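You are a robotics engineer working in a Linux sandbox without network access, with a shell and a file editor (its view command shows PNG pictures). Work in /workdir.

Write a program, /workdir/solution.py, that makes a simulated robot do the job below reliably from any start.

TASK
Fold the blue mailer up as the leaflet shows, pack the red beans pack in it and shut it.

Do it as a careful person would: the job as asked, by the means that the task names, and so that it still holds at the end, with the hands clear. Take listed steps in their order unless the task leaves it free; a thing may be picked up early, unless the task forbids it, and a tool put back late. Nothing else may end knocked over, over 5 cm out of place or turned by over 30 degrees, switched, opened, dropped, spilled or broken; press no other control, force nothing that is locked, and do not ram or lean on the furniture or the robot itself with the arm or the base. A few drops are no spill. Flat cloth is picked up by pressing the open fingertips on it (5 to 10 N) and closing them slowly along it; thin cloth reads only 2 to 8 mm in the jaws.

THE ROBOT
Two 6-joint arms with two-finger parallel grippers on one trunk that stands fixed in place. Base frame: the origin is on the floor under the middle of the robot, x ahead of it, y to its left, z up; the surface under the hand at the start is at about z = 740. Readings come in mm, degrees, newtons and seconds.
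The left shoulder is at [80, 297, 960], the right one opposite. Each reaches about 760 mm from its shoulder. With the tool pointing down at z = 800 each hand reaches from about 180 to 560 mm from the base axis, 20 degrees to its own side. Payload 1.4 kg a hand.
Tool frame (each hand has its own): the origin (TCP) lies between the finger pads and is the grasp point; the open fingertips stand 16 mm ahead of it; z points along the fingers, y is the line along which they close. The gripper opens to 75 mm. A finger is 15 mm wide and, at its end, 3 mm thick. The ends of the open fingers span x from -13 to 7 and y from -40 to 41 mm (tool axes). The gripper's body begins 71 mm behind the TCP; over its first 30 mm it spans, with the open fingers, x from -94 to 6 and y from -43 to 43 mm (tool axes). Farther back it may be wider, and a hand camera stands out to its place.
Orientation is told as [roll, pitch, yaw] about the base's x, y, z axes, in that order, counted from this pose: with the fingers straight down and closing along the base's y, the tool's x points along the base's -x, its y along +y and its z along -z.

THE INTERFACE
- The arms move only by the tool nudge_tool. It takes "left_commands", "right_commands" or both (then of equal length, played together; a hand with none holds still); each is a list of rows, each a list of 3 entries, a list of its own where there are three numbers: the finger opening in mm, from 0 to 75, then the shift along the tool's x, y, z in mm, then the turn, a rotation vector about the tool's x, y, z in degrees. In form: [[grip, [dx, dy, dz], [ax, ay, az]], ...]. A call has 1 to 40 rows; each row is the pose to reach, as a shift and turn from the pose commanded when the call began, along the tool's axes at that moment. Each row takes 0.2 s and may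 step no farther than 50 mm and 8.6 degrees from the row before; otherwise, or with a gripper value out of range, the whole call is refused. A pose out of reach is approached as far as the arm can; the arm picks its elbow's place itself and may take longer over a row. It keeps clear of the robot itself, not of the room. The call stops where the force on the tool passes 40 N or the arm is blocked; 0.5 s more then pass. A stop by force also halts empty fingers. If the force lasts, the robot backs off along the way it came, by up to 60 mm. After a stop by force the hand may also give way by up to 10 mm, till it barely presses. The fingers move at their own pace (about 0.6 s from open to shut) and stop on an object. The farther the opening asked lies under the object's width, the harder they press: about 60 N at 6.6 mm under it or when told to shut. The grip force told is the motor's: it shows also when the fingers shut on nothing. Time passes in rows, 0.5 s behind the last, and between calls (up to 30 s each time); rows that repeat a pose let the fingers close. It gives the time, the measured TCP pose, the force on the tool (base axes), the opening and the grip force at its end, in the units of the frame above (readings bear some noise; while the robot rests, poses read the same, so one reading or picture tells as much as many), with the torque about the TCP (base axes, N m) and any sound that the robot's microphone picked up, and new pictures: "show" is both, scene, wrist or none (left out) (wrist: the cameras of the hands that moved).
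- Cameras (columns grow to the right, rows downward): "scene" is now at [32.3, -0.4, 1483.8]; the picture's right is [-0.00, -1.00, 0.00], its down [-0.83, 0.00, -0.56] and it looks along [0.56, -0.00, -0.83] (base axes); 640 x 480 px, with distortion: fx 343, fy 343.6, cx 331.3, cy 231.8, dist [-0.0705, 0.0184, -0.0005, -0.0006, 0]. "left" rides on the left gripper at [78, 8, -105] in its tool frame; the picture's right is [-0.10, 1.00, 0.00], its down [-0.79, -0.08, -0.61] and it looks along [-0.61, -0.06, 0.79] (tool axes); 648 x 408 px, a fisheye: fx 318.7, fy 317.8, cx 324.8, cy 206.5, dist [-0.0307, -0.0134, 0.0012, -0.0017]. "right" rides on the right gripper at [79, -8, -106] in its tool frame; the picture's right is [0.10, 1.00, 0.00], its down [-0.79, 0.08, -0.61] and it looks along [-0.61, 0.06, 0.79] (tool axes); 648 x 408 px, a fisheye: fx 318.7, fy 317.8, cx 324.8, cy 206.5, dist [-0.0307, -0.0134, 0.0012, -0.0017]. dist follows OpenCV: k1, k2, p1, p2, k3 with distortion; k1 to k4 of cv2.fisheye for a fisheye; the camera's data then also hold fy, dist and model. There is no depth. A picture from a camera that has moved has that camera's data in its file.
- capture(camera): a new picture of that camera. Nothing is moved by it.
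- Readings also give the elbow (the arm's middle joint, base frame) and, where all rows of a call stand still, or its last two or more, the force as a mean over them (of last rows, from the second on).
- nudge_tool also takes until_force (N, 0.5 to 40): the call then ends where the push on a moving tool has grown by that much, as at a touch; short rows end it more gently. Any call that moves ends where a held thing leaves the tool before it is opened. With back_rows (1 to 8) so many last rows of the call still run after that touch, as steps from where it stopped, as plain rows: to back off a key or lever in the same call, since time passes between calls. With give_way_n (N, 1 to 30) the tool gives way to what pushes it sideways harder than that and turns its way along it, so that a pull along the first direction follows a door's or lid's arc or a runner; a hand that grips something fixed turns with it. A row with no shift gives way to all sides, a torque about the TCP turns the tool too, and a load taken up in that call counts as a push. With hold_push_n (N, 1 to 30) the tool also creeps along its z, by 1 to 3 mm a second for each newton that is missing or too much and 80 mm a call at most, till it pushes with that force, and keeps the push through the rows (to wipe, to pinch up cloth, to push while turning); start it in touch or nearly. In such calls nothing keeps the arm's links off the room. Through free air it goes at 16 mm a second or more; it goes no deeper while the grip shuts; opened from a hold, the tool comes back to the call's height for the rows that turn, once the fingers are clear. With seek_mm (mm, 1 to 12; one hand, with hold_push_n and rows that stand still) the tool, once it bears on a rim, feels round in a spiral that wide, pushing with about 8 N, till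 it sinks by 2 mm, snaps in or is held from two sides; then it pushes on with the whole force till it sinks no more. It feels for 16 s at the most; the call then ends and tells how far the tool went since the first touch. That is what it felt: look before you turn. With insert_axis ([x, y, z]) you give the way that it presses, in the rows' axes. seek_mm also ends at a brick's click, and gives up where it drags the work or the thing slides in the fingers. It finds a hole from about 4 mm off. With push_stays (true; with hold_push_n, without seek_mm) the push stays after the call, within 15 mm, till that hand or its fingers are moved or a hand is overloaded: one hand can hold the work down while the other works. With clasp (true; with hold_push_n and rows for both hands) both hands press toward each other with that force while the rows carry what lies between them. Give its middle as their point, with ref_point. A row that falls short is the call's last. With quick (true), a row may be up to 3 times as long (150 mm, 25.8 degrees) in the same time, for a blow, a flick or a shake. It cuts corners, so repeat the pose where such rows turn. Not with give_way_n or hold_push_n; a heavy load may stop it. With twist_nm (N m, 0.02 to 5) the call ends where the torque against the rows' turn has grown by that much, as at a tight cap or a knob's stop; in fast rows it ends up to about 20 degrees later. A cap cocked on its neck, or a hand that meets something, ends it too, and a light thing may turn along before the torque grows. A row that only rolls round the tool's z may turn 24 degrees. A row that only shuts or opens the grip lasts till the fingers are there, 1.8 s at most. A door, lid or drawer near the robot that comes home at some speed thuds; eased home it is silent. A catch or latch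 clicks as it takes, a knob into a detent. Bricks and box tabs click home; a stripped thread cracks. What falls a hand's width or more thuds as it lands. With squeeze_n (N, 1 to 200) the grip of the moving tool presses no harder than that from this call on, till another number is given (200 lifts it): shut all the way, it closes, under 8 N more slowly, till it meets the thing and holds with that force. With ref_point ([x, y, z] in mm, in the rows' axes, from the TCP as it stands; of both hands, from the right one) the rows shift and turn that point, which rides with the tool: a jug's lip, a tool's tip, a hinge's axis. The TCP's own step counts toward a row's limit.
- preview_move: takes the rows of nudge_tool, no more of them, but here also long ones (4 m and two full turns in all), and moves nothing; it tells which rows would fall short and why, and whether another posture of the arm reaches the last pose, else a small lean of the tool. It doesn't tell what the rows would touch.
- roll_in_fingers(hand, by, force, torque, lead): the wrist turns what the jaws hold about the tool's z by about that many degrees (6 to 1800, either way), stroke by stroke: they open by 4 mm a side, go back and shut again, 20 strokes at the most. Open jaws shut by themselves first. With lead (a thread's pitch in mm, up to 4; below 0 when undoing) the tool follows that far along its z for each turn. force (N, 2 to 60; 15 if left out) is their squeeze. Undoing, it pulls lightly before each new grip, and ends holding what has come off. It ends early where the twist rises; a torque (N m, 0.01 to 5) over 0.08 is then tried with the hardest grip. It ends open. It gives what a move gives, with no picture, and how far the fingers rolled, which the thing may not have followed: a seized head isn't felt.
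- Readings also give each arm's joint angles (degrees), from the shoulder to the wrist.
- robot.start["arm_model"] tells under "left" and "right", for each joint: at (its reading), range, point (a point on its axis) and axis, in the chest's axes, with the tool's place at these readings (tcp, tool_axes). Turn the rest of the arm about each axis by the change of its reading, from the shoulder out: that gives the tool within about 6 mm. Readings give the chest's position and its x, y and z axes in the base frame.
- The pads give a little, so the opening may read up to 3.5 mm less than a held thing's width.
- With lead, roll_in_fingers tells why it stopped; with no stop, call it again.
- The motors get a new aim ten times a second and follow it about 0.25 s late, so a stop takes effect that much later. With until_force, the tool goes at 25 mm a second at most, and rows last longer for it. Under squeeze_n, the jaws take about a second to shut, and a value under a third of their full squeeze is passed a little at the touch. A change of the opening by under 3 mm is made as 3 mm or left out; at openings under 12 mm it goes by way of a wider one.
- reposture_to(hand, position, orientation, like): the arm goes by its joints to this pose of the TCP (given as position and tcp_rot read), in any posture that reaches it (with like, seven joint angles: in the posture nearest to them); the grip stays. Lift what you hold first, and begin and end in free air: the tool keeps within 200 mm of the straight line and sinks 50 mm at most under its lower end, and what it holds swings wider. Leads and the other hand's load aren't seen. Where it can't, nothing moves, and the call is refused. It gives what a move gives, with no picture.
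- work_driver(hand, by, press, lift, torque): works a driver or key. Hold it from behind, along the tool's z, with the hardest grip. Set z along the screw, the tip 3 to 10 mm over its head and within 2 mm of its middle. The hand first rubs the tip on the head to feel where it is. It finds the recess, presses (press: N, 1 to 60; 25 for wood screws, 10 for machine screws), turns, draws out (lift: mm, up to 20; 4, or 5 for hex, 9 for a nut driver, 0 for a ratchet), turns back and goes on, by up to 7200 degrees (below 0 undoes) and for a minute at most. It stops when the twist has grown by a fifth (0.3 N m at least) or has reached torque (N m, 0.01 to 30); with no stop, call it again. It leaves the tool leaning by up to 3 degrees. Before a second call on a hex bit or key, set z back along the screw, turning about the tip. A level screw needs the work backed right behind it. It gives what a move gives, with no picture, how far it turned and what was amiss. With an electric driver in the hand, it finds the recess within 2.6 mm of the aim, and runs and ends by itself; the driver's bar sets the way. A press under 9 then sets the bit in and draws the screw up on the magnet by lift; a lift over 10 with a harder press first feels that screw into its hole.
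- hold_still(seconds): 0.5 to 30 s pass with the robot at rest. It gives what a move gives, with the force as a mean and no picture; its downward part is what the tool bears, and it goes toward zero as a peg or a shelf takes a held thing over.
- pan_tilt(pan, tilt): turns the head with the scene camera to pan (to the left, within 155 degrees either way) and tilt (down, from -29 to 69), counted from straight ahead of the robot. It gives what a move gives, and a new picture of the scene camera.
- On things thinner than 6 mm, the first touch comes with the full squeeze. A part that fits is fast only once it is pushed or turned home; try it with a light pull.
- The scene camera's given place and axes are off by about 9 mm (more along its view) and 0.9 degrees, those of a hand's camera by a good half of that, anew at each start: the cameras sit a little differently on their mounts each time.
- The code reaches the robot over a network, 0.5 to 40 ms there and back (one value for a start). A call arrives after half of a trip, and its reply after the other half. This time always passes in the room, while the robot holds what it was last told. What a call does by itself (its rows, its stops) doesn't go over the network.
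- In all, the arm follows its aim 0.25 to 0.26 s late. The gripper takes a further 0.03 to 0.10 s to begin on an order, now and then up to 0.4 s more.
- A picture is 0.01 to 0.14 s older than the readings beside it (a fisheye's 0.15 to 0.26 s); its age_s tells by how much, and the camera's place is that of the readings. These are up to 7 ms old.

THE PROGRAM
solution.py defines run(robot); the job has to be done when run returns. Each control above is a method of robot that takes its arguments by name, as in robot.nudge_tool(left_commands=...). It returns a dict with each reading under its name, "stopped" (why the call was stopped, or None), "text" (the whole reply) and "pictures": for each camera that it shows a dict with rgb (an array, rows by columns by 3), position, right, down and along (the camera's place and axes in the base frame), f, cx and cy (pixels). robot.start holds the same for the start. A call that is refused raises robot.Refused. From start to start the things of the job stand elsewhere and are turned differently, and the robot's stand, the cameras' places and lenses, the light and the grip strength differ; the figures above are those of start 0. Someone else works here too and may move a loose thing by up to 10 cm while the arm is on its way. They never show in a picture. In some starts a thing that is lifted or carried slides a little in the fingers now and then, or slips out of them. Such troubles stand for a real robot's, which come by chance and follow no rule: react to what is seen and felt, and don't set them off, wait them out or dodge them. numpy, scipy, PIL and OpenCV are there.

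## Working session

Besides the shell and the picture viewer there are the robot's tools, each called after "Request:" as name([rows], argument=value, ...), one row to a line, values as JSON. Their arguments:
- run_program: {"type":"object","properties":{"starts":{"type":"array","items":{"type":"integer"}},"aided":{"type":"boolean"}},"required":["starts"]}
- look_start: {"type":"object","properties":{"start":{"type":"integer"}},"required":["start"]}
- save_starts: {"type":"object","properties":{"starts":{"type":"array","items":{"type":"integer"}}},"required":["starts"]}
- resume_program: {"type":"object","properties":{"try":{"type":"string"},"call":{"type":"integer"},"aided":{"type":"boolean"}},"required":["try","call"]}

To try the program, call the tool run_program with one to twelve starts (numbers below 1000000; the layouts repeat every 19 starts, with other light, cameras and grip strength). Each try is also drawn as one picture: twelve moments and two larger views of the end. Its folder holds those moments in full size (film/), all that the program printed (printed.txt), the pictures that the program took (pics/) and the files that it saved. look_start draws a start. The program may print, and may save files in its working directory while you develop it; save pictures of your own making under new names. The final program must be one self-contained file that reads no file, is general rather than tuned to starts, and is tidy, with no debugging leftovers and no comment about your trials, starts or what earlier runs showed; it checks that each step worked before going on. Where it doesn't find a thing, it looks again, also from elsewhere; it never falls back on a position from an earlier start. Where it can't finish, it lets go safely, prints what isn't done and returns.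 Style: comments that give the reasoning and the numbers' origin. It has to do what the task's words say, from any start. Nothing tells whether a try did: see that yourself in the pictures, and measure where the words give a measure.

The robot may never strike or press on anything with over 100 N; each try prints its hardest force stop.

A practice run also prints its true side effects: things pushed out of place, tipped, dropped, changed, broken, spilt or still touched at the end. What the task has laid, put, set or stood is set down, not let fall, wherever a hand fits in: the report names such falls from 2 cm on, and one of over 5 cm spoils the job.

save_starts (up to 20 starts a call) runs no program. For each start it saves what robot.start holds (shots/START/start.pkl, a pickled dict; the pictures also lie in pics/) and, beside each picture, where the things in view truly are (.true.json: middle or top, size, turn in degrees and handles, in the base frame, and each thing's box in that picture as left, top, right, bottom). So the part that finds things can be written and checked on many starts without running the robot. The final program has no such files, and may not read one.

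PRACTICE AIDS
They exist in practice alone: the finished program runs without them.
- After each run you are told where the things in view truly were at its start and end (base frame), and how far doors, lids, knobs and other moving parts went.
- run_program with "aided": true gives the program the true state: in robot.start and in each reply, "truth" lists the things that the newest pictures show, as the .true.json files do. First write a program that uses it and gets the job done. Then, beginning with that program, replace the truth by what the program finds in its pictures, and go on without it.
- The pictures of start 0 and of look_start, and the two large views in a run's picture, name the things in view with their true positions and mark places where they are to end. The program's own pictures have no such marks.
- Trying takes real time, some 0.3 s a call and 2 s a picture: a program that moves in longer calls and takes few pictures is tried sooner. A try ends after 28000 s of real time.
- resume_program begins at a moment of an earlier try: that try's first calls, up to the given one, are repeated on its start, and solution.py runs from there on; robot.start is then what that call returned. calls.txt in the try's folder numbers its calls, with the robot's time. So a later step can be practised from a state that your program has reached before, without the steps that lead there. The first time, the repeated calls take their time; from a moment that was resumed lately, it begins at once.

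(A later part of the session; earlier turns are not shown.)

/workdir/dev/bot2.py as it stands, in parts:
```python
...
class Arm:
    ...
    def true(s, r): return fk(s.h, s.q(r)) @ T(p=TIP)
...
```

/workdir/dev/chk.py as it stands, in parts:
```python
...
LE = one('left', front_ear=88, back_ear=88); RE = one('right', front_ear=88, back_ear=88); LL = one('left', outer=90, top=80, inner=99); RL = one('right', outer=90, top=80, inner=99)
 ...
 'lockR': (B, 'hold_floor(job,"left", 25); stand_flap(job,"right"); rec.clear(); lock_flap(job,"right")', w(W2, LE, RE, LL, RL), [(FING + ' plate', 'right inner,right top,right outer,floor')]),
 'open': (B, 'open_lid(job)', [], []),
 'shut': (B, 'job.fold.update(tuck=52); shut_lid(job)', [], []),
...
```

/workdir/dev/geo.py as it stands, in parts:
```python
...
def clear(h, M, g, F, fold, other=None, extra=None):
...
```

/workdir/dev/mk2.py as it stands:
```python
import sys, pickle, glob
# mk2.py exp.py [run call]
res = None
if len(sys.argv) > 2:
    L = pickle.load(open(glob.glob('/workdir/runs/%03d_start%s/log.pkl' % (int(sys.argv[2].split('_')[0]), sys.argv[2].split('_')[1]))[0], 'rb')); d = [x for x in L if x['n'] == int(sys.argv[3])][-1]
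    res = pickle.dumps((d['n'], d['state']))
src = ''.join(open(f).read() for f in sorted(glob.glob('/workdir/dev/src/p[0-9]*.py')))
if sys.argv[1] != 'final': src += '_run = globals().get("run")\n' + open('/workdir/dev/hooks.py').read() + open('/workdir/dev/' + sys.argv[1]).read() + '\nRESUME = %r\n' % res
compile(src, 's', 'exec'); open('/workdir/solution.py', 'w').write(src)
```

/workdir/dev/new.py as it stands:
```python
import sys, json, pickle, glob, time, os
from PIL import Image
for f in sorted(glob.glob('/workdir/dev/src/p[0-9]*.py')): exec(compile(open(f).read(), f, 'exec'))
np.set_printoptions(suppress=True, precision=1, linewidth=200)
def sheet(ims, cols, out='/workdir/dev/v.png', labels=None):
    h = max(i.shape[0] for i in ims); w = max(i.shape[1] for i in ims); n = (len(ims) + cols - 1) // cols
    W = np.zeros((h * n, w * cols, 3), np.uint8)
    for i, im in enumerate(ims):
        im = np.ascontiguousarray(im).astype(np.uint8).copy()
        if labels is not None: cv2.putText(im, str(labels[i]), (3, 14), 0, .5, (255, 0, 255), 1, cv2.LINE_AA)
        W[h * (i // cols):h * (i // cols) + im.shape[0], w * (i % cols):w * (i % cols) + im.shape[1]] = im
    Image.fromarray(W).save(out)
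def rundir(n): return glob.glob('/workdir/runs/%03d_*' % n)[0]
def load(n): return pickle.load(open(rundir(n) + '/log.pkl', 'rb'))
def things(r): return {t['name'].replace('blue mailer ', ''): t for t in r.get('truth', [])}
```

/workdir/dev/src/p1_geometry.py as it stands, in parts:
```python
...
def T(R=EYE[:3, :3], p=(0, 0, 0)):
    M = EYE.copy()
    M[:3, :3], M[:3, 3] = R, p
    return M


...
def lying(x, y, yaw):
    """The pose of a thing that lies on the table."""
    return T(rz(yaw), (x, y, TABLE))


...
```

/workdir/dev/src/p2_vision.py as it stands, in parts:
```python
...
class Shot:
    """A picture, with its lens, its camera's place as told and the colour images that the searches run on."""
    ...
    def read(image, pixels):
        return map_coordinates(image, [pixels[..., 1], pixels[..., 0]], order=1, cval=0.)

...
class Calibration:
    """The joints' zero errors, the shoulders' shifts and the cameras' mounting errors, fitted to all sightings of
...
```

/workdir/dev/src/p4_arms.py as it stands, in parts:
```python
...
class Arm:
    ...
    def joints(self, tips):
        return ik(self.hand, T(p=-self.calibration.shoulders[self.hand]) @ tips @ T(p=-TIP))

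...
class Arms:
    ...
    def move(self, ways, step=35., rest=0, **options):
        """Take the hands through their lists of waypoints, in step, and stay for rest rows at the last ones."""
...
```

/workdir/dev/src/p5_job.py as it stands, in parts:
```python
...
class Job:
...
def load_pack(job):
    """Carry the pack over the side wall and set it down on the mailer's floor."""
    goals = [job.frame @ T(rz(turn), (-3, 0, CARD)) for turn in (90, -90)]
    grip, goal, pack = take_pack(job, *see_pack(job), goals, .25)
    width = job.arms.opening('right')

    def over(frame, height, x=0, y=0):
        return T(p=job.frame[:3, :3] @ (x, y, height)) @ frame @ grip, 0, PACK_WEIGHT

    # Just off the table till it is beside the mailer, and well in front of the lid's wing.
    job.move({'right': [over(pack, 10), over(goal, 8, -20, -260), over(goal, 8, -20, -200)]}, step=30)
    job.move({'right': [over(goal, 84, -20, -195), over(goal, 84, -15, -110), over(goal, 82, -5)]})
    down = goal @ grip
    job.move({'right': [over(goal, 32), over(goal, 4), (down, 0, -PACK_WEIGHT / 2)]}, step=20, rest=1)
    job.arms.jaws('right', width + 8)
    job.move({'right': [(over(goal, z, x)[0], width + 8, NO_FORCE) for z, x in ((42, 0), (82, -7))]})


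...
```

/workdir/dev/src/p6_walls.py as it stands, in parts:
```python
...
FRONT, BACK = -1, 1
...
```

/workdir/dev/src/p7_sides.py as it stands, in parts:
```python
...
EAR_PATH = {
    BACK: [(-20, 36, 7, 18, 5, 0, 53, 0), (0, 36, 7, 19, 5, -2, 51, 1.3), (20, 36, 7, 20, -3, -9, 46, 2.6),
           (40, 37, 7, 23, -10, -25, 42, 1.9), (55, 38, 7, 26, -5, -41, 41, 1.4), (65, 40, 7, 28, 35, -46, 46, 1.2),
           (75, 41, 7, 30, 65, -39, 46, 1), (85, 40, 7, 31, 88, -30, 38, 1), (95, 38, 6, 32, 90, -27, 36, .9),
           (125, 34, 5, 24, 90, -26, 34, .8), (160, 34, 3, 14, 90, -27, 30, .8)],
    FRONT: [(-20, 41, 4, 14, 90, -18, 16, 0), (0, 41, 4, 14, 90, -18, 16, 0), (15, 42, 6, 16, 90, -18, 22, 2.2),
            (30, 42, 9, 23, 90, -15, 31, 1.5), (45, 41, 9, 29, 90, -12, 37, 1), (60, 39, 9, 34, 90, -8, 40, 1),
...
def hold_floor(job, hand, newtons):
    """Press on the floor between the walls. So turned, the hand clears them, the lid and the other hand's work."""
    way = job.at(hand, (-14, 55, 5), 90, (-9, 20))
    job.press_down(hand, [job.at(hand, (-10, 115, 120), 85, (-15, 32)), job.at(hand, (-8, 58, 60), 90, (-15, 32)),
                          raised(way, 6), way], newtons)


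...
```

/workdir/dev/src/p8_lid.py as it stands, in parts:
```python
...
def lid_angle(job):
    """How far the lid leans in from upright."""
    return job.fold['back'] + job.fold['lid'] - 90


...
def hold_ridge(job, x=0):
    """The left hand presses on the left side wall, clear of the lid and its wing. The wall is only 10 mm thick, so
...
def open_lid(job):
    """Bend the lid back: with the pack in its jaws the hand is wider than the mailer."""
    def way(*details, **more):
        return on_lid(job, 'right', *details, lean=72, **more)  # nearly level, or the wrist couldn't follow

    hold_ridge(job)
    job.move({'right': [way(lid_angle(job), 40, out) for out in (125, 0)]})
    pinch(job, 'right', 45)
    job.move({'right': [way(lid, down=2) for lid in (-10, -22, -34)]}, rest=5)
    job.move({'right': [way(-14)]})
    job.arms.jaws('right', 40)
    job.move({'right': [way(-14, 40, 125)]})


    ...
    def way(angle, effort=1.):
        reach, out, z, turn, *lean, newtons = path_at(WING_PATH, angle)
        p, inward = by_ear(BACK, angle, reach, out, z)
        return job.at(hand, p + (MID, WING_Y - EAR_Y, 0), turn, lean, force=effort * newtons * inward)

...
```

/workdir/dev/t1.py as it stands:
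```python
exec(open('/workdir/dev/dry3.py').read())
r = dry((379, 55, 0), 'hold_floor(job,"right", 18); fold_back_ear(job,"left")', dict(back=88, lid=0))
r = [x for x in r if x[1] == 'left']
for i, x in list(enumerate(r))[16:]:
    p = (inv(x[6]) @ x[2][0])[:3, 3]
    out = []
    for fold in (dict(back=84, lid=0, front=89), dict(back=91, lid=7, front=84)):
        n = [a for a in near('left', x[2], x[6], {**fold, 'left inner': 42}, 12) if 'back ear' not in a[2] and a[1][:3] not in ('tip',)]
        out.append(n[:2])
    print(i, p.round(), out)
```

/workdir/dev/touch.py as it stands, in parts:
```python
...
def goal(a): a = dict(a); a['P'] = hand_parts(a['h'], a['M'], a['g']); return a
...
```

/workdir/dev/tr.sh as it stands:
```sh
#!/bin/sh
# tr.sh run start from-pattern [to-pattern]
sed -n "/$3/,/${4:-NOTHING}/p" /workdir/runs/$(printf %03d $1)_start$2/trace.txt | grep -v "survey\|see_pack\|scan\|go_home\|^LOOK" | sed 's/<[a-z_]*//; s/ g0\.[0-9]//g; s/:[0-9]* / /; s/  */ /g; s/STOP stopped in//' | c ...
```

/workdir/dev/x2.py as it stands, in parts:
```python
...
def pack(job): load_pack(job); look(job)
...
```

```bash
cd /workdir/dev && python3 - <<'EOF'
s = open('src/p7_sides.py').read()
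old = s[s.index("    BACK: [(-20, 36"):s.index("    FRONT: [(-20, 41")]
new = '''    BACK: [(-20, 36, 7, 18, 5, 0, 53, 0), (0, 36, 7, 19, 5, -2, 51, 1.3), (20, 36, 7, 20, -3, -9, 46, 2.6),
           (40, 37, 7, 23, -10, -25, 42, 1.9), (55, 38, 7, 26, -8, -38, 39, 1.4), (65, 40, 7, 28, 10, -46, 34, 1.2),
           (75, 41, 7, 30, 45, -45, 30, 1), (85, 40, 7, 31, 80, -34, 35, 1), (95, 38, 6, 32, 90, -26, 36, .9),
           (125, 34, 5, 24, 90, -24, 34, .8), (160, 34, 3, 14, 90, -25, 30, .8)],
'''
s = s.replace(old, new)
open('src/p7_sides.py', 'w').write(s)
EOF
sed -i 's/back=91, lid=7/back=88, lid=7/; s/\[16:\]/[22:46]/' t1.py; python3 t1.py; python3 chk.py earsL earsR
```

```text
22 [ 36. 128.  23.] [[(1, 'plate', 'left inner')], [(1, 'plate', 'left inner')]]
23 [ 31. 125.  24.] [[(3, 'plate', 'left inner')], [(3, 'plate', 'left inner')]]
24 [ 27. 122.  26.] [[(5, 'plate', 'left inner')], [(5, 'plate', 'left inner')]]
25 [ 25. 121.  26.] [[(6, 'plate', 'left inner')], [(6, 'plate', 'left inner')]]
26 [ 24. 120.  27.] [[(8, 'plate', 'left inner')], [(8, 'plate', 'left inner'), (10, 'base-', 'left wing')]]
27 [ 22. 119.  28.] [[(9, 'plate', 'left inner')], [(7, 'base-', 'left wing'), (9, 'plate', 'left inner')]]
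28 [ 21. 118.  28.] [[(11, 'plate', 'left inner')], [(11, 'plate', 'left inner'), (12, 'base-', 'left wing')]]
29 [ 20. 117.  28.] [[], [(11, 'base+', 'left wing'), (11, 'base-', 'left wing')]]
30 [ 19. 116.  29.] [[(11, 'base-', 'left front ear'), (11, 'plate', 'left front ear')], [(10, 'base+', 'left wing'), (10, 'base-', 'left wing')]]
31 [ 19. 115.  29.] [[(8, 'plate', 'left front ear'), (10, 'base-', 'left front ear')], [(9, 'base+', 'left wing'), (9, 'plate', 'left front ear')]]
32 [ 18. 114.  29.] [[(7, 'plate', 'left front ear'), (8, 'base-', 'left front ear')], [(6, 'plate', 'left front ear'), (10, 'base+', 'left wing')]]
33 [ 17. 113.  30.] [[(7, 'base-', 'left front ear'), (7, 'plate', 'left front ear')], [(4, 'plate', 'left front ear'), (10, 'base-', 'left front ear')]]
34 [ 16. 112.  30.] [[(5, 'base-', 'left front ear'), (7, 'plate', 'left front ear')], [(4, 'plate', 'left front ear'), (8, 'base-', 'left front ear')]]
35 [ 16. 111.  30.] [[(6, 'base-', 'left front ear'), (7, 'plate', 'left front ear')], [(5, 'plate', 'left front ear'), (8, 'base-', 'left front ear')]]
36 [ 16. 109.  30.] [[(7, 'base-', 'left front ear'), (8, 'plate', 'left front ear')], [(6, 'plate', 'left front ear'), (10, 'base-', 'left front ear')]]
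37 [ 15. 108.  31.] [[(8, 'plate', 'left front ear'), (9, 'base-', 'left front ear')], [(6, 'plate', 'left front ear'), (12, 'base-', 'left front ear')]]
38 [ 15. 107.  31.] [[(9, 'plate', 'left front ear'), (11, 'base-', 'left front ear')], [(7, 'plate', 'left front ear')]]
39 [ 15. 105.  31.] [[(10, 'plate', 'left front ear')], [(8, 'plate', 'left front ear')]]
40 [ 15. 101.  32.] [[(11, 'plate', 'left front ear')], [(9, 'plate', 'left front ear')]]
41 [16. 97. 32.] [[(11, 'plate', 'left front ear')], [(10, 'plate', 'left front ear')]]
42 [18. 88. 28.] [[(5, 'plate', 'left front ear')], [(8, 'plate', 'left front ear')]]
43 [23. 79. 24.] [[(7, 'plate', 'left front ear'), (8, 'cam', 'left inner')], [(8, 'cam', 'left inner'), (12, 'plate', 'left front ear')]]
44 [29. 71. 20.] [[(4, 'cam', 'left inner'), (9, 'plate', 'left front ear')], [(4, 'cam', 'left inner'), (9, 'plate', 'left wing')]]
45 [40. 64. 14.] [[(3, 'cam', 'left inner'), (8, 'plate', 'left wing')], [(2, 'plate', 'left wing'), (3, 'cam', 'left inner')]]
-- earsL
press_down:48 r n15  plate/front 4@9
fold_back_ear:43 l n46  plate/left inner -1@20 plate/left front ear 3@34
fold_back_ear:47 l n8  plate/left front ear -1@2 cam/left inner 3@0
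fold_front_ear:52 l n19  base/front 1@18 fing/front 2@18
withdraw:52 r n15  plate/front 4@0
-- earsR
press_down:48 l n15  plate/front 4@9
fold_back_ear:43 r n46  plate/right front ear 3@34
fold_back_ear:47 r n8  plate/right front ear -1@2
fold_front_ear:52 r n19  base/front 1@18 fing/front 2@18
withdraw:52 l n15  plate/front 4@0
```

```bash
cd /workdir/dev && python3 - <<'EOF'
import pickle
L = pickle.load(open('/workdir/runs/079_start14/log.pkl', 'rb')); last = None
for d in L:
    k = [t for t in d['truth'] if t['name'] == 'carrying knob']
    if k and (k[0]['centre'], k[0]['yaw']) != last: last = (k[0]['centre'], k[0]['yaw']); print(d['n'], d['tag'], k[0])
EOF
W=170 ./tr.sh 79 14 "== begin" "== curls right" | tail -24;  W=170 ./tr.sh 79 14 "== lean"
```

```text
1 scan:793<prepare<begin {'name': 'carrying knob', 'centre': [332.0, -291.0, 755.0], 'size': [30.0, 30.0, 31.0], 'yaw': -90.0, 'tilt': 0, 'foot_top_z': [740.0, 771.0]}
186 load_pack:969<pack {'name': 'carrying knob', 'centre': [324.0, -300.0, 755.0], 'size': [30.0, 30.0, 31.0], 'yaw': -68.0, 'tilt': 0, 'foot_top_z': [740.0, 771.0]}
== begin
10 25 take_pack r(-118 428 87) e(1 2 1) F(-6 -1 -0) g75.0 | 
11 27 take_pack r(-114 426 16) e(-1 2 0) F(-2 -1 2) g75.0 | 
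12 30 jaws r(-115 425 13) e(-1 1 -3) F(-1 0 2) g55.5 | P(482 -131 758)18 t0 
13 32 park_pack r(-143 515 13) e(-6 2 -3) F(3 -0 1) g55.1 | P(502 -219 758)0 t0 
14 34 jaws r(-143 515 13) e(-6 2 -3) F(-1 -1 1) g75.0 | 
15 35 park_pack r(-137 517 94) e(-0 4 -2) F(-1 -0 -1) g75.0 | 
18 42 slide l(17 130 81) e(-3 0 -2) F(-2 1 1) r(20 201 88) e(0 1 5) F(-5 1 1) | 
19 43 slide l(16 129 2) e(-4 -1 -1) F(-1 1 11) r(16 203 5) e(-4 3 2) F(-7 2 14) | M(374 299 742)30 t0 
20 49 slide l(-73 -85 2) e(2 -1 -1) F(1 5 8) r(-239 373 -1) e(-1 2 -4) F(6 -3 4) | M(357 95 741)11 t0 
21 51 slide l(-67 -72 84) e(1 0 3) F(1 -1 -2) r(-278 398 65) e(-1 -2 -0) F(3 2 -1) | M(357 94 742)11 t0 
22 53 bring_blank l(-32 162 208) e(-2 -0 -2) F(-4 0 -2) g75.0 r(-446 569 208) e(-2 1 -2) F(-2 -4 -2) g74.8 | 
23 57 slide l(21 131 83) e(1 1 -0) F(-2 1 1) r(17 133 82) e(-3 3 -1) F(-5 4 -0) | 
24 59 slide l(17 131 1) e(-3 1 -2) F(0 1 12) r(17 132 2) e(-3 2 -1) F(2 0 10) | M(357 94 741)11 t0 
25 61 slide l(11 96 2) e(-1 2 -1) F(-1 6 9) r(-35 163 2) e(0 2 -1) F(6 -3 7) | M(337 66 741)3 t0 
26 63 slide l(15 111 81) e(1 3 -0) F(-1 -0 -2) r(-37 175 83) e(1 -0 2) F(-1 -0 -3) | M(337 66 742)2 t0 
27 65 bring_blank l(-28 341 209) e(-2 -0 -1) F(-3 -1 -3) g75.0 r(-180 487 208) e(-1 2 -2) F(-1 -1 -1) g74.5 | 
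frame [336.6 61.3 2.2] true [337. 66. 2.] sightings 21
== curls right
== lean
172 479 press_down l(-4 97 61) e(-4 5 -6) F(1 1 13) | M(371 56 741)-1 t0 
173 480 hold_ridge hold | 
174 483 open_lid r(53 45 149) e(1 1 -1) F(-6 1 2) g40.1 | lt=79 
175 486 jaws r(56 44 149) e(4 -0 -1) F(-0 1 0) g2.1 | M(376 54 742)1 t0 
176 488 open_lid r(103 47 125) e(-0 3 -10) F(-4 -2 0) g2.1 | M(346 50 775)1 t36 
177 490 open_lid r(75 46 144) e(-1 2 -3) F(6 -0 -1) g2.1 | M(355 51 757)1 t17 
178 491 jaws r(74 46 144) e(-2 2 -3) F(2 1 -2) g40.1 | M(354 51 751)1 t10 
179 492 open_lid r(84 161 183) e(-2 -2 -1) F(-6 -4 0) g40.1 | M(347 49 741)1 t0 
== pack
183 506 take_pack r(157 260 85) e(-1 -1 -1) F(-6 2 0) g75.0 | 
184 507 take_pack r(159 258 13) e(-2 -1 -3) F(0 0 2) g75.0 | 
185 510 jaws r(158 258 10) e(-4 -0 -6) F(-1 1 2) g55.1 | 
186 514 load_pack r(-21 200 26) e(2 0 -1) F(-3 3 -1) g55.1 | P(327 -154 772)88 t1 
187 517 load_pack r(-8 -1 102) e(-0 -1 1) F(-1 3 -2) g55.1 | P(346 46 847)89 t1 
188 519 load_pack r(-3 -3 15) e(0 -3 -4) F(2 -3 2) g55.1 | M(357 39 741)-7 t0 P(350 49 761)89 t0 lid=0 
189 520 jaws r(-2 -2 15) e(1 -2 -4) F(-0 0 1) g63.0 | M(355 39 741)-7 t0 P(348 49 761)89 t0 
190 522 load_pack r(-7 1 100) e(3 1 -1) F(-1 2 -1) g63.1 | P(349 49 761)89 t0 lid=2 
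== wing left
192 529 fold_wing l(69 216 151) e(-1 1 1) F(-4 -2 -0) r(52 46 146) e(-2 2 -4) F(-4 3 0) g39.8 | 
193 532 jaws r(54 45 147) e(-0 1 -3) F(-1 2 1) g2.1 | 
194 533 fold_wing r(51 47 145) e(-0 3 -5) F(2 0 6) g2.1 | 
195 539 fold_wing l(36 56 116) e(2 3 -2) F(-3 2 1) | P(348 49 761)89 t0 lw=154 
196 545 fold_wing hold | 
197 547 fold_wing l(12 100 113) e(-3 -1 -4) F(0 -0 1) | lw=90 
198 548 fold_wing r(55 47 147) e(-1 3 -3) F(-4 2 -1) g2.1 | M(355 38 742)-7 t0 P(348 48 761)89 t0 lid=0 
199 550 jaws r(55 47 147) e(-1 3 -3) F(-3 2 -1) g40.1 | M(355 38 741)-7 t0 lid=3 
200 552 fold_wing l(21 209 200) e(1 -1 -0) F(-4 -1 -2) r(21 200 218) e(1 0 -2) F(1 1 -1) g40.1 | 
== wing right
202 558 fold_wing l(51 44 149) e(-1 0 -1) F(-1 0 2) g40.0 r(70 216 149) e(-0 1 -1) F(-3 -1 -0) | 
203 561 jaws l(52 44 147) e(-0 -0 -3) F(-2 1 0) g2.1 | M(354 37 741)-7 t0 P(347 47 761)89 t0 rt=79 
204 563 fold_wing l(51 45 145) e(0 1 -5) F(3 0 6) g2.1 | 
205 569 fold_wing r(34 58 116) e(0 5 -2) F(-4 5 1) | M(354 38 741)-7 t0 P(347 48 761)89 t0 back=90 rw=158 
206 574 fold_wing hold | 
207 576 fold_wing r(15 101 116) e(-1 0 -0) F(2 -3 -0) | rw=92 
208 578 fold_wing l(56 44 147) e(1 0 -3) F(-4 0 -2) g2.1 | M(354 37 742)-7 t0 P(347 47 761)89 t0 lid=0 
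209 579 jaws l(56 44 147) e(1 0 -3) F(-2 -0 -1) g40.1 | M(354 37 741)-7 t0 lid=3 
210 581 fold_wing l(18 200 219) e(-2 0 -1) F(5 1 2) g40.1 r(19 210 197) e(-1 -0 -3) F(-1 -1 -1) | 
== tuck
212 588 press_down l(-4 93 64) e(-4 1 -3) F(-0 3 17) | 
213 589 hold_ridge hold | 
214 592 fold_tuck r(50 31 190) e(1 1 -5) F(-2 1 1) g39.8 | 
215 594 jaws r(49 31 189) e(1 1 -6) F(-1 3 1) g2.1 | 
216 597 fold_tuck r(69 33 170) e(2 3 2) F(-4 8 8) g2.1 | M(354 37 742)-7 t0 back=85 lid=-12 tuck=92 
217 606 fold_tuck hold | M(355 38 742)-7 t0 P(348 48 761)89 t0 
218 607 fold_tuck r(35 32 183) e(2 2 -2) F(-1 1 -1) g2.1 | M(355 38 741)-7 t0 back=90 lid=2 tuck=51 
219 608 jaws r(34 31 184) e(1 1 -1) F(-0 -0 -2) g30.1 | M(354 37 741)-7 t0 
220 610 fold_tuck r(-3 71 219) e(2 1 4) F(4 -2 -0) g30.1 | 
== shut
222 622 press_down l(-34 93 65) e(-4 1 -2) F(-1 1 15) | 
223 623 hold_ridge hold | 
224 625 shut_lid r(46 1 202) e(1 1 1) F(-2 3 1) g38.9 | 
225 626 follow r(40 2 183) e(7 2 -3) F(4 -3 3) g49.9 | lid=8 tuck=62 
226 627 follow r(35 1 185) e(6 3 -3) F(1 0 1) g49.9 | 
227 628 follow r(28 2 167) e(6 4 -1) F(-2 2 3) g52.9 | back=91 lid=11 tuck=84 
228 629 follow r(23 1 154) e(3 5 2) F(-4 4 3) g47.0 | lid=14 tuck=103 
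229 630 follow r(24 0 149) e(2 5 -1) F(-4 4 4) g47.0 | tuck=112 
230 631 follow r(20 -0 145) e(0 4 0) F(-4 5 4) g37.1 | tuck=116 
231 632 shut_lid r(4 -1 135) e(-6 -1 -3) F(4 -3 4) g37.3 | M(355 37 741)-7 t0 lid=23 
232 633 shut_lid r(-4 -0 129) e(-4 -0 -2) F(2 -2 3) g37.3 | M(354 37 741)-7 t0 lid=30 
233 634 shut_lid r(-13 -1 120) e(-4 -1 -3) F(2 -3 4) g37.4 | lid=38 
234 640 withdraw l(-26 191 155) e(-1 1 -0) F(1 1 1) g75.0 | M(355 37 741)-7 t0 
235 641 shut_lid r(-23 -0 107) e(-4 -0 -2) F(2 -2 2) g37.4 | lid=49 
236 642 shut_lid r(-28 1 94) e(-4 1 -4) F(-0 -1 3) g37.6 | lid=59 
237 643 shut_lid r(-33 1 83) e(-4 1 -5) F(0 -1 4) g37.6 | lid=67 
238 645 shut_lid r(-41 1 87) e(1 1 -1) F(-2 4 2) g52.5 | tuck=104 
239 647 shut_lid r(-47 1 64) e(3 1 -3) F(-2 2 4) g52.4 | lid=91 tuck=88 
240 648 shut_lid r(-46 4 62) e(4 4 -3) F(-2 2 14) g52.2 | 
241 659 shut_lid hold | 
242 661 shut_lid r(-48 -1 128) e(2 -1 2) F(-1 1 -1) g52.4 | 
```

```bash
cd /workdir/dev && python3 - <<'EOF'
s = open('src/p8_lid.py').read()
s = s.replace("    hold_ridge(job)\n    job.move({'right': [way(lid_angle(job), 40, out)", "    hold_floor(job, 'left', 22)\n    job.move({'right': [way(lid_angle(job), 40, out)")
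open('src/p8_lid.py', 'w').write(s)
s = open('src/p5_job.py').read()
s = s.replace("job.move({'right': [over(pack, 10), over(goal, 8, -20, -260), over(goal, 8, -20, -200)]}, step=30)", "job.move({'right': [over(pack, 10), over(pack, 10, -15, 30), over(goal, 8, -20, -200)]}, step=30)")
open('src/p5_job.py', 'w').write(s)
s = open('chk.py').read()
s = s.replace("'open': (B, 'open_lid(job)', [], []),", "'open': (B, 'open_lid(job)', w(W2, LE, RE, LL, RL), [('tip', 'floor')]),")
open('chk.py', 'w').write(s)
EOF
python3 chk.py open; cat chkp.py; python3 chkp.py
```

```text
-- open
exec(open('/workdir/dev/dry3.py').read())
fold = dict(front=89, back=88, lid=-8, **both(front_ear=90, back_ear=90, outer=90, top=80, inner=99))
ns['take_pack'] = lambda job, pack, size, goals, upright: (lambda g: (setattr(job.arms.arm['right'], 'way', (pack @ g[0], 0, NO_FORCE)), ns.update(G=g[0]), print(log6(g[0]), place_of(g[1])), (*g, pack))[-1])(choose_grip(job, pack, goals, upright))
for pl in ((379, 55, 0), (368, 66, 3), (388, 45, -3)):
    rec = dry(pl, 'job.move({h: job.aside(h) for h in HANDS}); load_pack(job)'); rec = [(*r[:2], (r[2][0], r[2][1] or 56, r[2][2]), *r[3:]) for r in rec if r[0].startswith('load')]
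    report(rec, [fold], [], 14, True); fr = panel_frames(fold); P = np.vstack([app(job.frame @ fr[n], p) for n, p in PP.items() if n != 'floor'])
    print([int((abs(app(inv(r[2][0] @ inv(ns['G'])), P) - (0, 0, 18)) - PACK / 2).max(1).min() - 1.4) for r in rec])
[  0.   0.  16.   0. 172.   0.] [376.  55.  90.]
load_pack:258 r n16 J41@0 other368@15 beam153@15 table49@0 base/right wing -9@9 plate/right wing -8@9 fing/right wing 7@9
load_pack:259 r n10 J23@9 other201@9 beam156@2 table75@0
load_pack:261 r n6 J26@0 other204@0 beam171@0 table42@5 fing/front 7@5 base/front 7@5 base/lid 8@4 j5/tuck 9@4 base/left wing 10@5 fing/lid 11@5
load_pack:262 r n1 J37@0 other216@0 beam171@0 table42@0 j5/tuck 9@0 tip/floor 14@0
load_pack:263 r n4 J23@3 other201@3 beam173@3 table63@0 j5/tuck 11@0
[105, 90, 75, 75, 72, 65, 58, 50, 40, 30, 29, 27, 25, 24, 25, 27, 26, 24, 22, 19, 19, 19, 19, 18, 18, 17, 17, 16, 16, 16, 16, 16, 16, 16, 16, 17, 17]
[  0.   0.  16.   0. 172.   0.] [365.   65.8  93. ]
load_pack:258 r n17 J41@0 other363@16 beam148@16 table49@0 base/right wing -4@14 plate/right wing 0@10
load_pack:259 r n10 J23@9 other187@9 beam150@2 table75@0
load_pack:261 r n6 J26@0 other189@0 beam155@0 table42@5 fing/front 7@5 base/front 7@5 base/lid 8@4 j5/tuck 9@4 base/left wing 10@5 fing/lid 11@5
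load_pack:262 r n1 J37@0 other202@0 beam165@0 table42@0 j5/tuck 9@0 tip/floor 14@0
load_pack:263 r n4 J23@3 other188@2 beam158@3 table63@0 j5/tuck 11@0
[119, 105, 90, 90, 86, 79, 69, 59, 50, 39, 30, 33, 30, 28, 26, 26, 27, 26, 24, 22, 19, 19, 19, 19, 18, 18, 17, 17, 16, 16, 16, 16, 16, 16, 16, 16, 17, 17]
[  0.   0.  16.   0. 172.   0.] [385.   45.2  87. ]
load_pack:258 r n16 J41@0 other373@15 beam152@15 table49@0 plate/right wing -13@9 base/right wing -10@9 fing/right wing 5@9
load_pack:259 r n10 J23@9 other214@9 beam154@2 table75@0
load_pack:261 r n6 J26@0 other217@0 beam171@5 table42@5 fing/front 7@5 base/front 7@5 base/lid 8@4 j5/tuck 10@5 base/left wing 10@5 fing/lid 11@5
load_pack:262 r n1 J37@0 other229@0 beam171@0 table42@0 j5/tuck 10@0 tip/floor 14@0
load_pack:263 r n4 J24@3 other214@3 beam176@3 table63@0 j5/tuck 12@0
[91, 76, 62, 62, 62, 58, 52, 45, 36, 27, 25, 23, 22, 23, 24, 27, 26, 24, 22, 19, 19, 19, 19, 18, 18, 17, 17, 16, 16, 16, 16, 16, 16, 16, 16, 17, 17]
```

```bash
cd /workdir/dev && python3 - <<'EOF'
s = open('src/p5_job.py').read()
old = s[s.index("    # Just off the table till it is beside the mailer"):s.index("    job.move({'right': [over(goal, 84, -20, -195)")]
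new = '''    # Just off the table till it is beside the mailer, well in front of the lid's wing, and turned only there.
    unturned = T(pack[:3, :3], goal[:3, 3])
    job.move({'right': [over(pack, 10), over(unturned, 8, 10, -245), over(unturned, 8, -22, -205),
                        over(goal, 8, -22, -200)]}, step=30)
'''
s = s.replace(old, new)
open('src/p5_job.py', 'w').write(s)
EOF
python3 chkp.py | grep -A1 ":259"; python3 chkp.py | grep '^\['
```

```text
load_pack:259 r n21 J41@0 other368@20 beam79@8 table49@0 base/right wing 5@17 plate/right wing 9@8
load_pack:261 r n10 J23@9 other201@9 beam155@0 table75@0
--
load_pack:259 r n22 J41@0 other363@20 beam79@8 table49@0 base/right wing 6@8 plate/right wing 8@17
load_pack:261 r n10 J23@9 other187@9 beam150@0 table75@0
--
load_pack:259 r n21 J41@0 other373@19 beam78@8 table49@0 base/right wing 5@17 plate/right wing 8@16
load_pack:261 r n10 J23@9 other214@9 beam154@1 table75@0
[  0.   0.  16.   0. 172.   0.] [376.  55.  90.]
[105, 99, 93, 87, 81, 75, 58, 46, 40, 34, 35, 33, 28, 23, 20, 19, 18, 18, 19, 23, 27, 26, 24, 22, 19, 19, 19, 19, 18, 18, 17, 17, 16, 16, 16, 16, 16, 16, 16, 16, 17, 17]
[  0.   0.  16.   0. 172.   0.] [365.   65.8  93. ]
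[119, 111, 103, 94, 86, 78, 60, 49, 43, 37, 32, 37, 31, 26, 22, 20, 18, 18, 18, 19, 24, 27, 26, 24, 22, 19, 19, 19, 19, 18, 18, 17, 17, 16, 16, 16, 16, 16, 16, 16, 16, 17, 17]
[  0.   0.  16.   0. 172.   0.] [385.   45.2  87. ]
[91, 87, 83, 80, 76, 72, 55, 44, 38, 32, 37, 31, 26, 23, 20, 19, 18, 18, 19, 24, 27, 26, 24, 22, 19, 19, 19, 19, 18, 18, 17, 17, 16, 16, 16, 16, 16, 16, 16, 16, 17, 17]
```

```bash
cd /workdir/dev && sed -i 's/over(unturned, 8, 10, -245), over(unturned, 8, -22, -205),/over(unturned, 8, 10, -262), over(unturned, 8, -35, -218),/; s/over(goal, 8, -22, -200)\]}, step=30)/over(goal, 8, -30, -205)]}, step=30)/' src/p5_job.py && python3 chkp.py | grep -A1 ":259"; python3 - <<'EOF'
import pickle, glob, json
# nearest other things per layout
for s in range(19):
    t = []
    for f in glob.glob('/workdir/shots/%d/pics/*.true.json' % s):
        d = json.load(open(f)); d = d if isinstance(d, list) else d.get('things', d)
        t += [(x['name'], tuple(x.get('centre', x.get('top', ()))[:2])) for x in d if 'mailer' not in x['name'] and 'pack' not in x['name']]
    print(s, sorted({(n.split()[0], c) for n, c in t if c and c[1] > -345}))
EOF
```

```text
load_pack:259 r n22 J41@0 other369@21 beam66@8 table49@0 base/right wing 13@18
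load_pack:261 r n10 J23@9 other201@9 beam150@0 table75@0
--
load_pack:259 r n23 J41@0 other363@22 beam67@8 table49@0 base/right wing 13@19
load_pack:261 r n10 J23@9 other187@9 beam145@0 table75@0
--
load_pack:259 r n22 J41@0 other373@21 beam64@8 table49@0 base/right wing 13@18
load_pack:261 r n10 J23@9 other214@9 beam148@0 table75@0
0 [('carrying', (382.0, -341.0))]
1 []
2 [('carrying', (332.0, -341.0))]
3 [('carrying', (382.0, -341.0))]
4 []
5 [('carrying', (382.0, -341.0))]
6 []
7 [('carrying', (432.0, -291.0)), ('cayenne', (522.0, -301.0))]
8 [('carrying', (332.0, -291.0)), ('cayenne', (422.0, -301.0))]
9 []
10 []
11 []
12 [('carrying', (382.0, -341.0))]
13 []
14 [('carrying', (332.0, -291.0)), ('cayenne', (422.0, -301.0))]
15 [('carrying', (432.0, -341.0))]
16 []
17 [('carrying', (382.0, -341.0))]
18 []
```

```bash
cd /workdir/dev && cat src/p2_vision.py; cat pics.py; python3 mk2.py x2.py
```

```text
# -------------------------------------------------------------------------------------------------------------- vision

def inside(outline, points):
    """Which points lie in a polygon (even-odd rule)."""
    a = np.array(outline, float)
    b = np.roll(a, -1, 0)
    x, y = points[:, :1], points[:, 1:2]
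    crossing = a[:, 0] + (y - a[:, 1]) * (b[:, 0] - a[:, 0]) / (b[:, 1] - a[:, 1] + 1e-9)
    return (((a[:, 1] > y) != (b[:, 1] > y)) & (x < crossing)).sum(1) % 2 == 1


def edge_samples(spacing=5.):
    """Points along every panel's border in the flat blank: their panel, place and outward direction."""
    rows = []
    for i, (_, _, _, outline) in enumerate(PANELS.values()):
        corners = np.array(outline, float)
        for a, b in zip(corners, np.roll(corners, -1, 0)):
            out = unit(b - a)[::-1] * (1, -1)
            out *= -1 if inside(outline, ((a + b) / 2 + .3 * out)[None])[0] else 1
            count = int((np.linalg.norm(b - a) - 2) / spacing + .5)
            rows += [(i, *(a + (b - a) * (k + .5) / count), MID, *out, 0) for k in range(count)]
    rows = np.array(rows)
    return rows[:, 0].astype(int), rows[:, 1:4], rows[:, 4:]


EDGE_PANEL, EDGE_POINT, EDGE_OUT = edge_samples()


def card_hit(frames, origin, directions):
    """How far rays go till they meet a face of the card (inf where they pass it by)."""
    nearest = np.full(len(directions), np.inf)
    for M, (_, _, _, outline) in zip(frames, PANELS.values()):
        o, d = app(inv(M), origin), directions @ M[:3, :3]
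        for z in (0, CARD):
            t = (z - o[2]) / (d[:, 2] + 1e-9)
            nearest = np.where((t > 0) & inside(outline, o + t[:, None] * d), np.minimum(nearest, t), nearest)
    return nearest


class Shot:
    """A picture, with its lens, its camera's place as told and the colour images that the searches run on."""

    def __init__(self, camera, picture, reading):
        self.camera = camera
        self.focal, self.centre = np.array([picture['f'], picture['fy']]), np.array([picture['cx'], picture['cy']])
        self.dist, self.fisheye = np.array(picture['dist'], float), picture['model'] == 'fisheye'
        u, _, v = np.linalg.svd(np.c_[picture['right'], picture['down'], picture['along']])
        self.told = T(u @ v, picture['position'])
        if camera in HANDS:
            tool = tool_pose(reading, camera)
            self.joints, self.mount = ik(camera, tool), inv(tool) @ self.told
            self.opening = reading[camera + '_opening']
        self.rgb = cv2.GaussianBlur(picture['rgb'].astype(np.float32), (0, 0), .7)
        self.red, _, blue = cv2.split(self.rgb)
        self.cool = blue - self.red  # high on the card, low on wood
        self.blueness = self.cool / (blue + self.red + 25)  # the same, whatever the light

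    def project(self, points):
        """Pixels of points that are given in the camera's frame."""
        k, xy = self.dist, points[..., :2]
        if self.fisheye:
            r = np.linalg.norm(xy, axis=-1, keepdims=True) + 1e-9
            t = np.arctan2(r, points[..., 2:])
            t2 = np.minimum(t * t, 2.2)
            xy = xy * t / r * (1 + t2 * (k[0] + t2 * (k[1] + t2 * (k[2] + t2 * k[3]))))
        else:
            xy = xy / np.maximum(points[..., 2:], 1.)
            r2 = np.minimum((xy * xy).sum(-1, keepdims=True), 3.)
            skew = k[[3, 2]]
            xy = xy * (1 + r2 * (k[0] + r2 * (k[1] + r2 * k[4])) + 2 * (xy @ skew)[..., None]) + r2 * skew
        return self.centre + self.focal * xy

    @staticmethod
    def read(image, pixels):
        return map_coordinates(image, [pixels[..., 1], pixels[..., 0]], order=1, cval=0.)

    def from_above(self, image, camera, height, xs, ys):
        """An image resampled on a level grid in the base frame."""
        x, y = np.meshgrid(xs, ys, indexing='ij')
        pixels = self.project(app(inv(camera), np.stack([x, y, 0 * x + height], -1))).astype(np.float32)
        return cv2.remap(image.astype(np.float32), pixels[..., 0], pixels[..., 1], cv2.INTER_LINEAR)

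    def find_outline(self, pixels, normals, reach):
        """Search along the normals for steps from the card to something light. Gives the offsets and which hold."""
        steps = np.arange(-reach - 3, reach + 3.1, .5)
        line = pixels[:, None] + steps[:, None] * normals[:, None]
        blueness, cool, red = (self.read(image, line) for image in (self.blueness, self.cool, self.red))
        # The black fingers aren't blue either, but they are as dark in red as the card is.
        fits = (blueness[:, :-12] > .15) & (blueness[:, 12:] < .07) & (red[:, 12:] > np.maximum(red[:, :-12] + 35, 80))
        drop = (cool[:, 4:-8] - cool[:, 8:-4]) * fits
        return peaks(drop, cool[:, 5:-7] - cool[:, 7:-5], steps[6:-6], 10)


def peaks(strength, sharp, steps, least):
    """For each row the offset of its strongest (and of equal ones the nearest) peak, and whether it is strong."""
    best = np.argmax(strength * (1 - .3 * abs(steps) / steps[-1]), 1)
    near = np.clip(best[:, None] + np.arange(-4, 5), 0, len(steps) - 1)
    weight = np.maximum(np.take_along_axis(sharp, near, 1), 0) ** 2 + 1e-9
    return (weight * steps[near]).sum(1) / weight.sum(1), strength[np.arange(len(best)), best] > least


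def outline_points(shot, camera, fold):
    """The edge samples on the mailer's outline as a camera (pose in the mailer's frame) sees it: their panels,
    places in the flat blank, pixels and outward normals in the picture."""
    frames = np.array(list(panel_frames(fold).values()))
    M, eye = frames[EDGE_PANEL], camera[:3, 3]
    out, face = np.einsum('nij,nj->ni', M[:, :3, :3], EDGE_OUT), M[:, :3, 2]
    middle = np.einsum('nij,nj->ni', M[:, :3, :3], EDGE_POINT) + M[:, :3, 3]
    sight, along = unit(eye - middle), np.cross(out, face)
    # The blue ends at the near face's edge; where the dark cut shows too, it ends about in the middle of that.
    lift = np.sign((sight * face).sum(1)) * np.where((sight * out).sum(1) > 0, 0, MID)
    points = middle + lift[:, None] * face
    away = unit(np.cross(sight, along))
    away *= np.sign((away * out).sum(1))[:, None]
    span = np.linalg.norm(eye - middle, axis=1)[:, None] / shot.focal[0]  # mm for a pixel
    keep = abs((sight * along).sum(1)) < .95
    for beside in (2.5 + span, 2.5 + 3.5 * span):
        keep[keep] = np.isinf(card_hit(frames, eye, unit(points + beside * away - eye)[keep]))
    pixels, ahead, outside = (shot.project(app(inv(camera), points[keep] + d)) for d in (0, along[keep], away[keep]))
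    normals = unit(ahead - pixels)[:, ::-1] * (1, -1)
    normals *= np.sign(((outside - pixels) * normals).sum(1))[:, None]
    return EDGE_PANEL[keep], EDGE_POINT[keep] + lift[keep, None] * (0, 0, 1), pixels, normals


def robust_step(misfit, size, scale, prior):
    """One reweighted Gauss-Newton step from zero for misfit(x), whose outliers beyond scale count little."""
    e = misfit(np.zeros(size))
    J = np.stack([(misfit(.01 * d) - e) / .01 for d in np.eye(size)], 1)
    weight = 1 / (1 + (e / scale) ** 2)
    information = J.T @ (J * weight[:, None])
    return -np.linalg.solve(information + prior, J.T @ (weight * e)), information, e


def aim_camera(shot, camera, span):
    """Turn a camera (pose in the flat blank's frame) by up to span degrees till the outline lies on the picture's."""
    card = cv2.GaussianBlur((shot.blueness > .2).astype(np.float32), (0, 0), 3)
    table = cv2.GaussianBlur(((shot.blueness < .05) & (shot.red > 80)).astype(np.float32), (0, 0), 3)
    turns = np.arange(-span, span + .1)
    grid = np.stack(np.meshgrid(turns, turns), -1).reshape(-1, 2)
    shifts = np.radians(grid[:, None]) * shot.focal
    _, points, _, normals = outline_points(shot, camera, {})
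    found = []
    for roll in turns[::2]:
        rolled = camera @ T(rz(roll))
        pixels = shot.project(app(inv(rolled), points[::2])) + shifts
        score = (shot.read(card, pixels - 6 * normals[::2]) * shot.read(table, pixels + 6 * normals[::2])).sum(1)
        u, v = grid[score.argmax()]
        found.append((score.max(), rolled @ exp6(np.array([0, 0, 0, v, -u, 0]))))
    return max(found, key=lambda f: f[0])[1]


def locate_camera(shot, camera, reaches):
    """Fit a camera's pose in the flat blank's frame to the outline. Gives it with its covariance, or None."""
    for reach in reaches:
        _, points, pixels, normals = outline_points(shot, camera, {})
        offsets, found = shot.find_outline(pixels, normals, reach)
        if found.sum() < 40:
            return None
        points, pixels, normals, offsets = points[found], pixels[found], normals[found], offsets[found]
        for _ in range(4):
            step, information, e = robust_step(
                lambda x: ((shot.project(app(inv(camera @ exp6(x)), points)) - pixels) * normals).sum(1) - offsets,
                6, reach / 4, 1e-3 * np.eye(6))
            camera = camera @ exp6(step)
    if (abs(e) < 1).sum() < max(40, .7 * len(e)):
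        return None
    # Neighbouring samples share their errors, so each counts as a whole pixel uncertain.
    return camera, np.linalg.inv(information + 1e-3 * np.eye(6))


def match_shape(evidence, outlines, turns, cell):
    """The place (row, column, turn) where a flat shape covers the most evidence, and the share that it covers."""
    half = int(max(np.hypot(*np.transpose(o)).max() for o in outlines) / cell) + 2
    padded = cv2.copyMakeBorder(evidence, half, half, half, half, cv2.BORDER_CONSTANT, value=0)
    best = (-np.inf, None)
    for turn in turns:
        shape = np.zeros((2 * half + 1, 2 * half + 1), np.float32)
        for outline in outlines:
            corners = (np.array(outline) @ rz(turn)[:2, :2].T / cell + half)[:, ::-1]
            cv2.fillPoly(shape, [np.round(corners * 8).astype(np.int32)], 1., shift=3)
        _, score, _, (column, row) = cv2.minMaxLoc(cv2.matchTemplate(padded, shape / shape.sum(), cv2.TM_CCORR))
        best = max(best, (score, (row, column, turn)))
    return best[1], best[0]


def find_blank(shot, camera):
    """The flat blank's rough pose from one picture, or None."""
    cell = 5.
    xs, ys = np.arange(50, 850, cell), np.arange(-400, 700, cell)
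    # Blue speaks for the blank and light things against it; the black hands may hide it, so they count for nothing.
    evidence = np.where(shot.blueness > .2, 1., np.where(shot.red > 90, -1., 0.))
    (row, column, turn), share = match_shape(shot.from_above(evidence, camera, TABLE + CARD, xs, ys),
                                             [p[3] for p in PANELS.values()], range(-180, 180, 3), cell)
    return lying(xs[row], ys[column], turn) if share > .45 else None


FINGER_END = np.array([5.5, 2, 15.5])  # the corner of a fingertip that stands out in its camera's picture


def find_fingertips(shot):
    """Where the two open fingers end in their hand's picture: the points in the tool's frame and their pixels."""
    found = []
    for side in (1, -1):
        point = (FINGER_END + (0, shot.opening / 2, 0)) * (1, side, 1)
        corner = np.round(shot.project(app(inv(shot.mount), point))) - 40
        steps = np.arange(0, 80, .25)
        light = shot.read(shot.rgb.max(2), corner + np.stack(np.meshgrid(steps, steps), -1))
        black = np.percentile(light[-20:], 5)
        level = black + 25
        for _ in range(2):  # the second time halfway between the finger and what lies behind its end
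            _, labels = cv2.connectedComponents((light < level).astype(np.uint8))
            finger = labels == np.bincount(labels[-1], minlength=2)[1:].argmax() + 1
            rows, columns = np.nonzero(finger)
            if len(rows) == 0 or rows[0] < 20:
                break
            column = columns[rows < rows[0] + 12].mean()
            level = (black + np.median(light[rows[0] - 20:rows[0] - 10, int(column)])) / 2
        else:
            if level > black + 22 and 12 < finger[rows[0] + 20].sum() < 48:  # clear against it, and as slim as it is
                found.append((point, corner + np.array([column, rows[0]]) / 4))
    return found


class Calibration:
    """The joints' zero errors, the shoulders' shifts and the cameras' mounting errors, fitted to all sightings of
    the flat blank."""

    # Expected sizes of the errors, from the robot's description.
    JOINT_ERROR, SHOULDER_ERROR = np.array([1., 1, 1.5, 2.5, 2.5, 2.5]), np.full(3, 15.)
    MOUNT_ERROR = {'left': np.repeat([3., .35], 3), 'right': np.repeat([3., .35], 3), 'scene': np.array([5, 5, 12, .6, .6, .6])}
    TIP_ERROR, WORKING = 3., np.array([20, 30, 110, 40, 90, 0.])  # the fingertips' error in a working posture
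    SCATTER = np.repeat([.7, .15], 3)  # what these errors don't explain of a camera's pose: play, sag and blur

    def __init__(self):
        self.joints = {hand: np.zeros(6) for hand in HANDS}
        self.shoulders = {hand: np.zeros(3) for hand in HANDS}
        self.mounts = {camera: np.zeros(6) for camera in self.MOUNT_ERROR}
        self.places = []  # the blank's x, y and yaw, each time that it lay elsewhere
        self.sightings, self.fingertips = [], []

    def tool(self, hand, joints):
        """Where a hand truly is at these readings of its joints."""
        return T(p=self.shoulders[hand]) @ fk(hand, joints + self.joints[hand])

    def camera(self, shot):
        """Where a picture's camera truly was, in the base frame."""
        name = shot.camera
        mount = self.tool(name, shot.joints) @ shot.mount if name in HANDS else shot.told
        return mount @ exp6(self.mounts[name])

    def blank(self):
        return lying(*self.places[-1])

    def add(self, shot):
        """Take in a picture of the blank at its latest place. Tells whether the outline was found in it."""
        camera = inv(self.blank()) @ self.camera(shot)
        known = sum(s[0].camera == shot.camera for s in self.sightings) >= 3
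        if shot.camera in HANDS:
            self.fingertips += [(shot, *tip) for tip in find_fingertips(shot)]
            found = locate_camera(shot, aim_camera(shot, camera, 3 if known else 8), (20, 10, 5, 3, 2))
        else:
            found = locate_camera(shot, camera, (8, 4, 2, 2))
        if found is None:
            return False
        camera, covariance = found
        covariance = covariance + np.diag(self.SCATTER ** 2)
        self.sightings.append((shot, len(self.places) - 1, inv(camera), np.linalg.cholesky(np.linalg.inv(covariance)).T))
        self.solve()
        return True

    def solve(self):
        parts = [*self.joints.values(), *self.shoulders.values(), *self.mounts.values(), *self.places]
        sizes = np.concatenate([self.JOINT_ERROR] * 2 + [self.SHOULDER_ERROR] * 2 + list(self.MOUNT_ERROR.values()))
        start = np.concatenate(parts)

        def misfit(x):
            for part, values in zip(parts, np.split(x, np.cumsum([len(p) for p in parts]))):
                part[:] = values
            seen = [weights @ log6(back @ inv(lying(*self.places[i])) @ self.camera(shot))
                    for shot, i, back, weights in self.sightings]
            seen += [shot.project(app(inv(shot.mount @ exp6(self.mounts[shot.camera])), point)) - pixel
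                     for shot, point, pixel in self.fingertips]
            seen += [(self.tool(hand, self.WORKING) - fk(hand, self.WORKING))[:3, 3] / self.TIP_ERROR for hand in HANDS]
            return np.concatenate(seen + [x[:len(sizes)] / sizes, (x - start)[len(sizes):] / 100])

        misfit(least_squares(misfit, start, loss='soft_l1', f_scale=2., max_nfev=12).x)


# pics.py run start n:cam[:crop] ...
exec(open('/workdir/dev/new.py').read())
L={d['n']:d for d in pickle.load(open('/workdir/runs/%03d_start%s/log.pkl'%(int(sys.argv[1]),sys.argv[2]),'rb'))}
ims=[];lab=[]
for a in sys.argv[3:]:
    n,c=a.split(':')[:2]; c={'l':'left','r':'right','s':'scene'}[c]; im=cv2.imdecode(L[int(n)]['pictures'][c]['rgb'],1)
    if c=='scene': im=cv2.resize(im[110:314,190:514],None,fx=2,fy=2,interpolation=cv2.INTER_CUBIC)
    ims.append(im); lab.append(a)
sheet(ims,min(len(ims),2 if len(ims)==4 else 3),labels=lab)
```

```bash
cd /workdir/dev && cat > mkset.py <<'EOF'
# gather look snapshots into set.pkl
import pickle, glob, sys, numpy as np
ns = {}; exec(open('/workdir/dev/new.py').read(), ns); exec(open('/workdir/dev/hooks.py').read().split("OUT = open")[0], ns)
out = []
for f in sorted(glob.glob('/workdir/runs/0[7-9]*/log.pkl') + glob.glob('/workdir/runs/1*/log.pkl')):
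    if int(f.split('/')[3][:3]) < 70: continue
    L = pickle.load(open(f, 'rb')); fold = {}; place = None; ns['SEEN'].clear()
    for i, d in enumerate(L):
        if 'truth' not in d: break
        if not fold: fold.update(d['state']['job'].get('fold', {}))
        fold.update(ns['true_fold'](d)); place = ns['true_place'](d)
        if 'look' in d['tag'] and len(d['pictures']) >= 2 and 'D' in d['state']['job'] and place is not None:
            out.append(dict(run=f.split('/')[3], n=d['n'], tag=d['tag'].split('look<')[-1].split('look:')[-1], d={k: v for k, v in d.items() if k != 'truth'}, fold=dict(fold), seen=ns['true_fold'](d), place=place.copy()))
pickle.dump(out, open('set.pkl', 'wb'))
from itertools import groupby
for r, g in groupby(enumerate(out), lambda x: x[1]['run']): print(r, ' '.join('%d:%s' % (i, o['tag'].split('<')[-1]) for i, o in g))
EOF
python3 mkset.py
```

```text
070_start9 0:curls 1:curls
071_start0 2:curls 3:curls 4:walls 5:walls
071_start2 6:curls 7:curls 8:walls 9:walls
071_start5 10:curls 11:curls 12:walls 13:walls
071_start7 14:curls 15:curls 16:walls 17:walls
071_start9 18:curls 19:curls 20:walls 21:walls
072_start2 22:curls 23:curls 24:walls 25:walls 26:moved 27:ears 28:ears 29:roll 30:side
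072_start7 31:curls 32:curls 33:walls 34:walls 35:moved 36:ears 37:ears 38:roll 39:side
072_start9 40:curls 41:curls 42:walls 43:walls 44:moved 45:ears
073_start2 46:roll 47:side 48:pack
074_start2 49:lean 50:pack 51:wing 52:wing 53:tuck 54:shut
075_start2 55:lean 56:pack 57:wing 58:wing 59:tuck 60:shut
076_start2 61:look 62:shut
077_start2 63:look 64:shut
078_start2 65:look 66:shut
079_start14 67:curls 68:curls 69:walls 70:walls 71:moved 72:ears 73:ears 74:roll 75:side 76:roll 77:side 78:lean 79:pack 80:wing 81:wing 82:tuck 83:shut
079_start3 84:curls 85:curls 86:walls 87:walls 88:moved 89:ears
079_start7 90:curls 91:curls
079_start9 92:curls 93:curls 94:walls 95:walls 96:moved 97:ears 98:ears 99:roll 100:side 101:roll 102:side 103:lean 104:pack 105:wing 106:wing 107:tuck 108:shut
```

```bash
cd /workdir/dev && cat > fitlib.py <<'EOF'
exec(open('/workdir/dev/new.py').read())
SET = pickle.load(open('/workdir/dev/set.pkl', 'rb'))
def case(i):
    o = SET[i]; d = o['d']; s = d['state']; c = Calibration(); c.joints.update(s['joints']); c.shoulders.update(s['shoulders']); c.mounts.update(s['mounts'])
    shots = [Shot(k, {**p, 'rgb': cv2.imdecode(p['rgb'], 1)}, d) for k, p in d['pictures'].items()]
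    return shots, c, s['job']['D'] @ lying(*o['place']), o['fold'], s['job']['frame']
def crop(shot, im):
    return cv2.resize(im[110:314, 190:514], None, fx=2, fy=2, interpolation=cv2.INTER_CUBIC) if shot.camera == 'scene' else im
EOF
cat > t2.py <<'EOF'
exec(open('/workdir/dev/fitlib.py').read())
ims = []; lab = []
for i in map(int, sys.argv[1:]):
    shots, c, F, fold, _ = case(i)
    for s in shots: ims.append(crop(s, s.rgb)); lab.append('%d %s' % (i, s.camera))
sheet(ims, 3, labels=lab)
EOF
python3 t2.py 68 73 74 77
```

```text
(no output)
```

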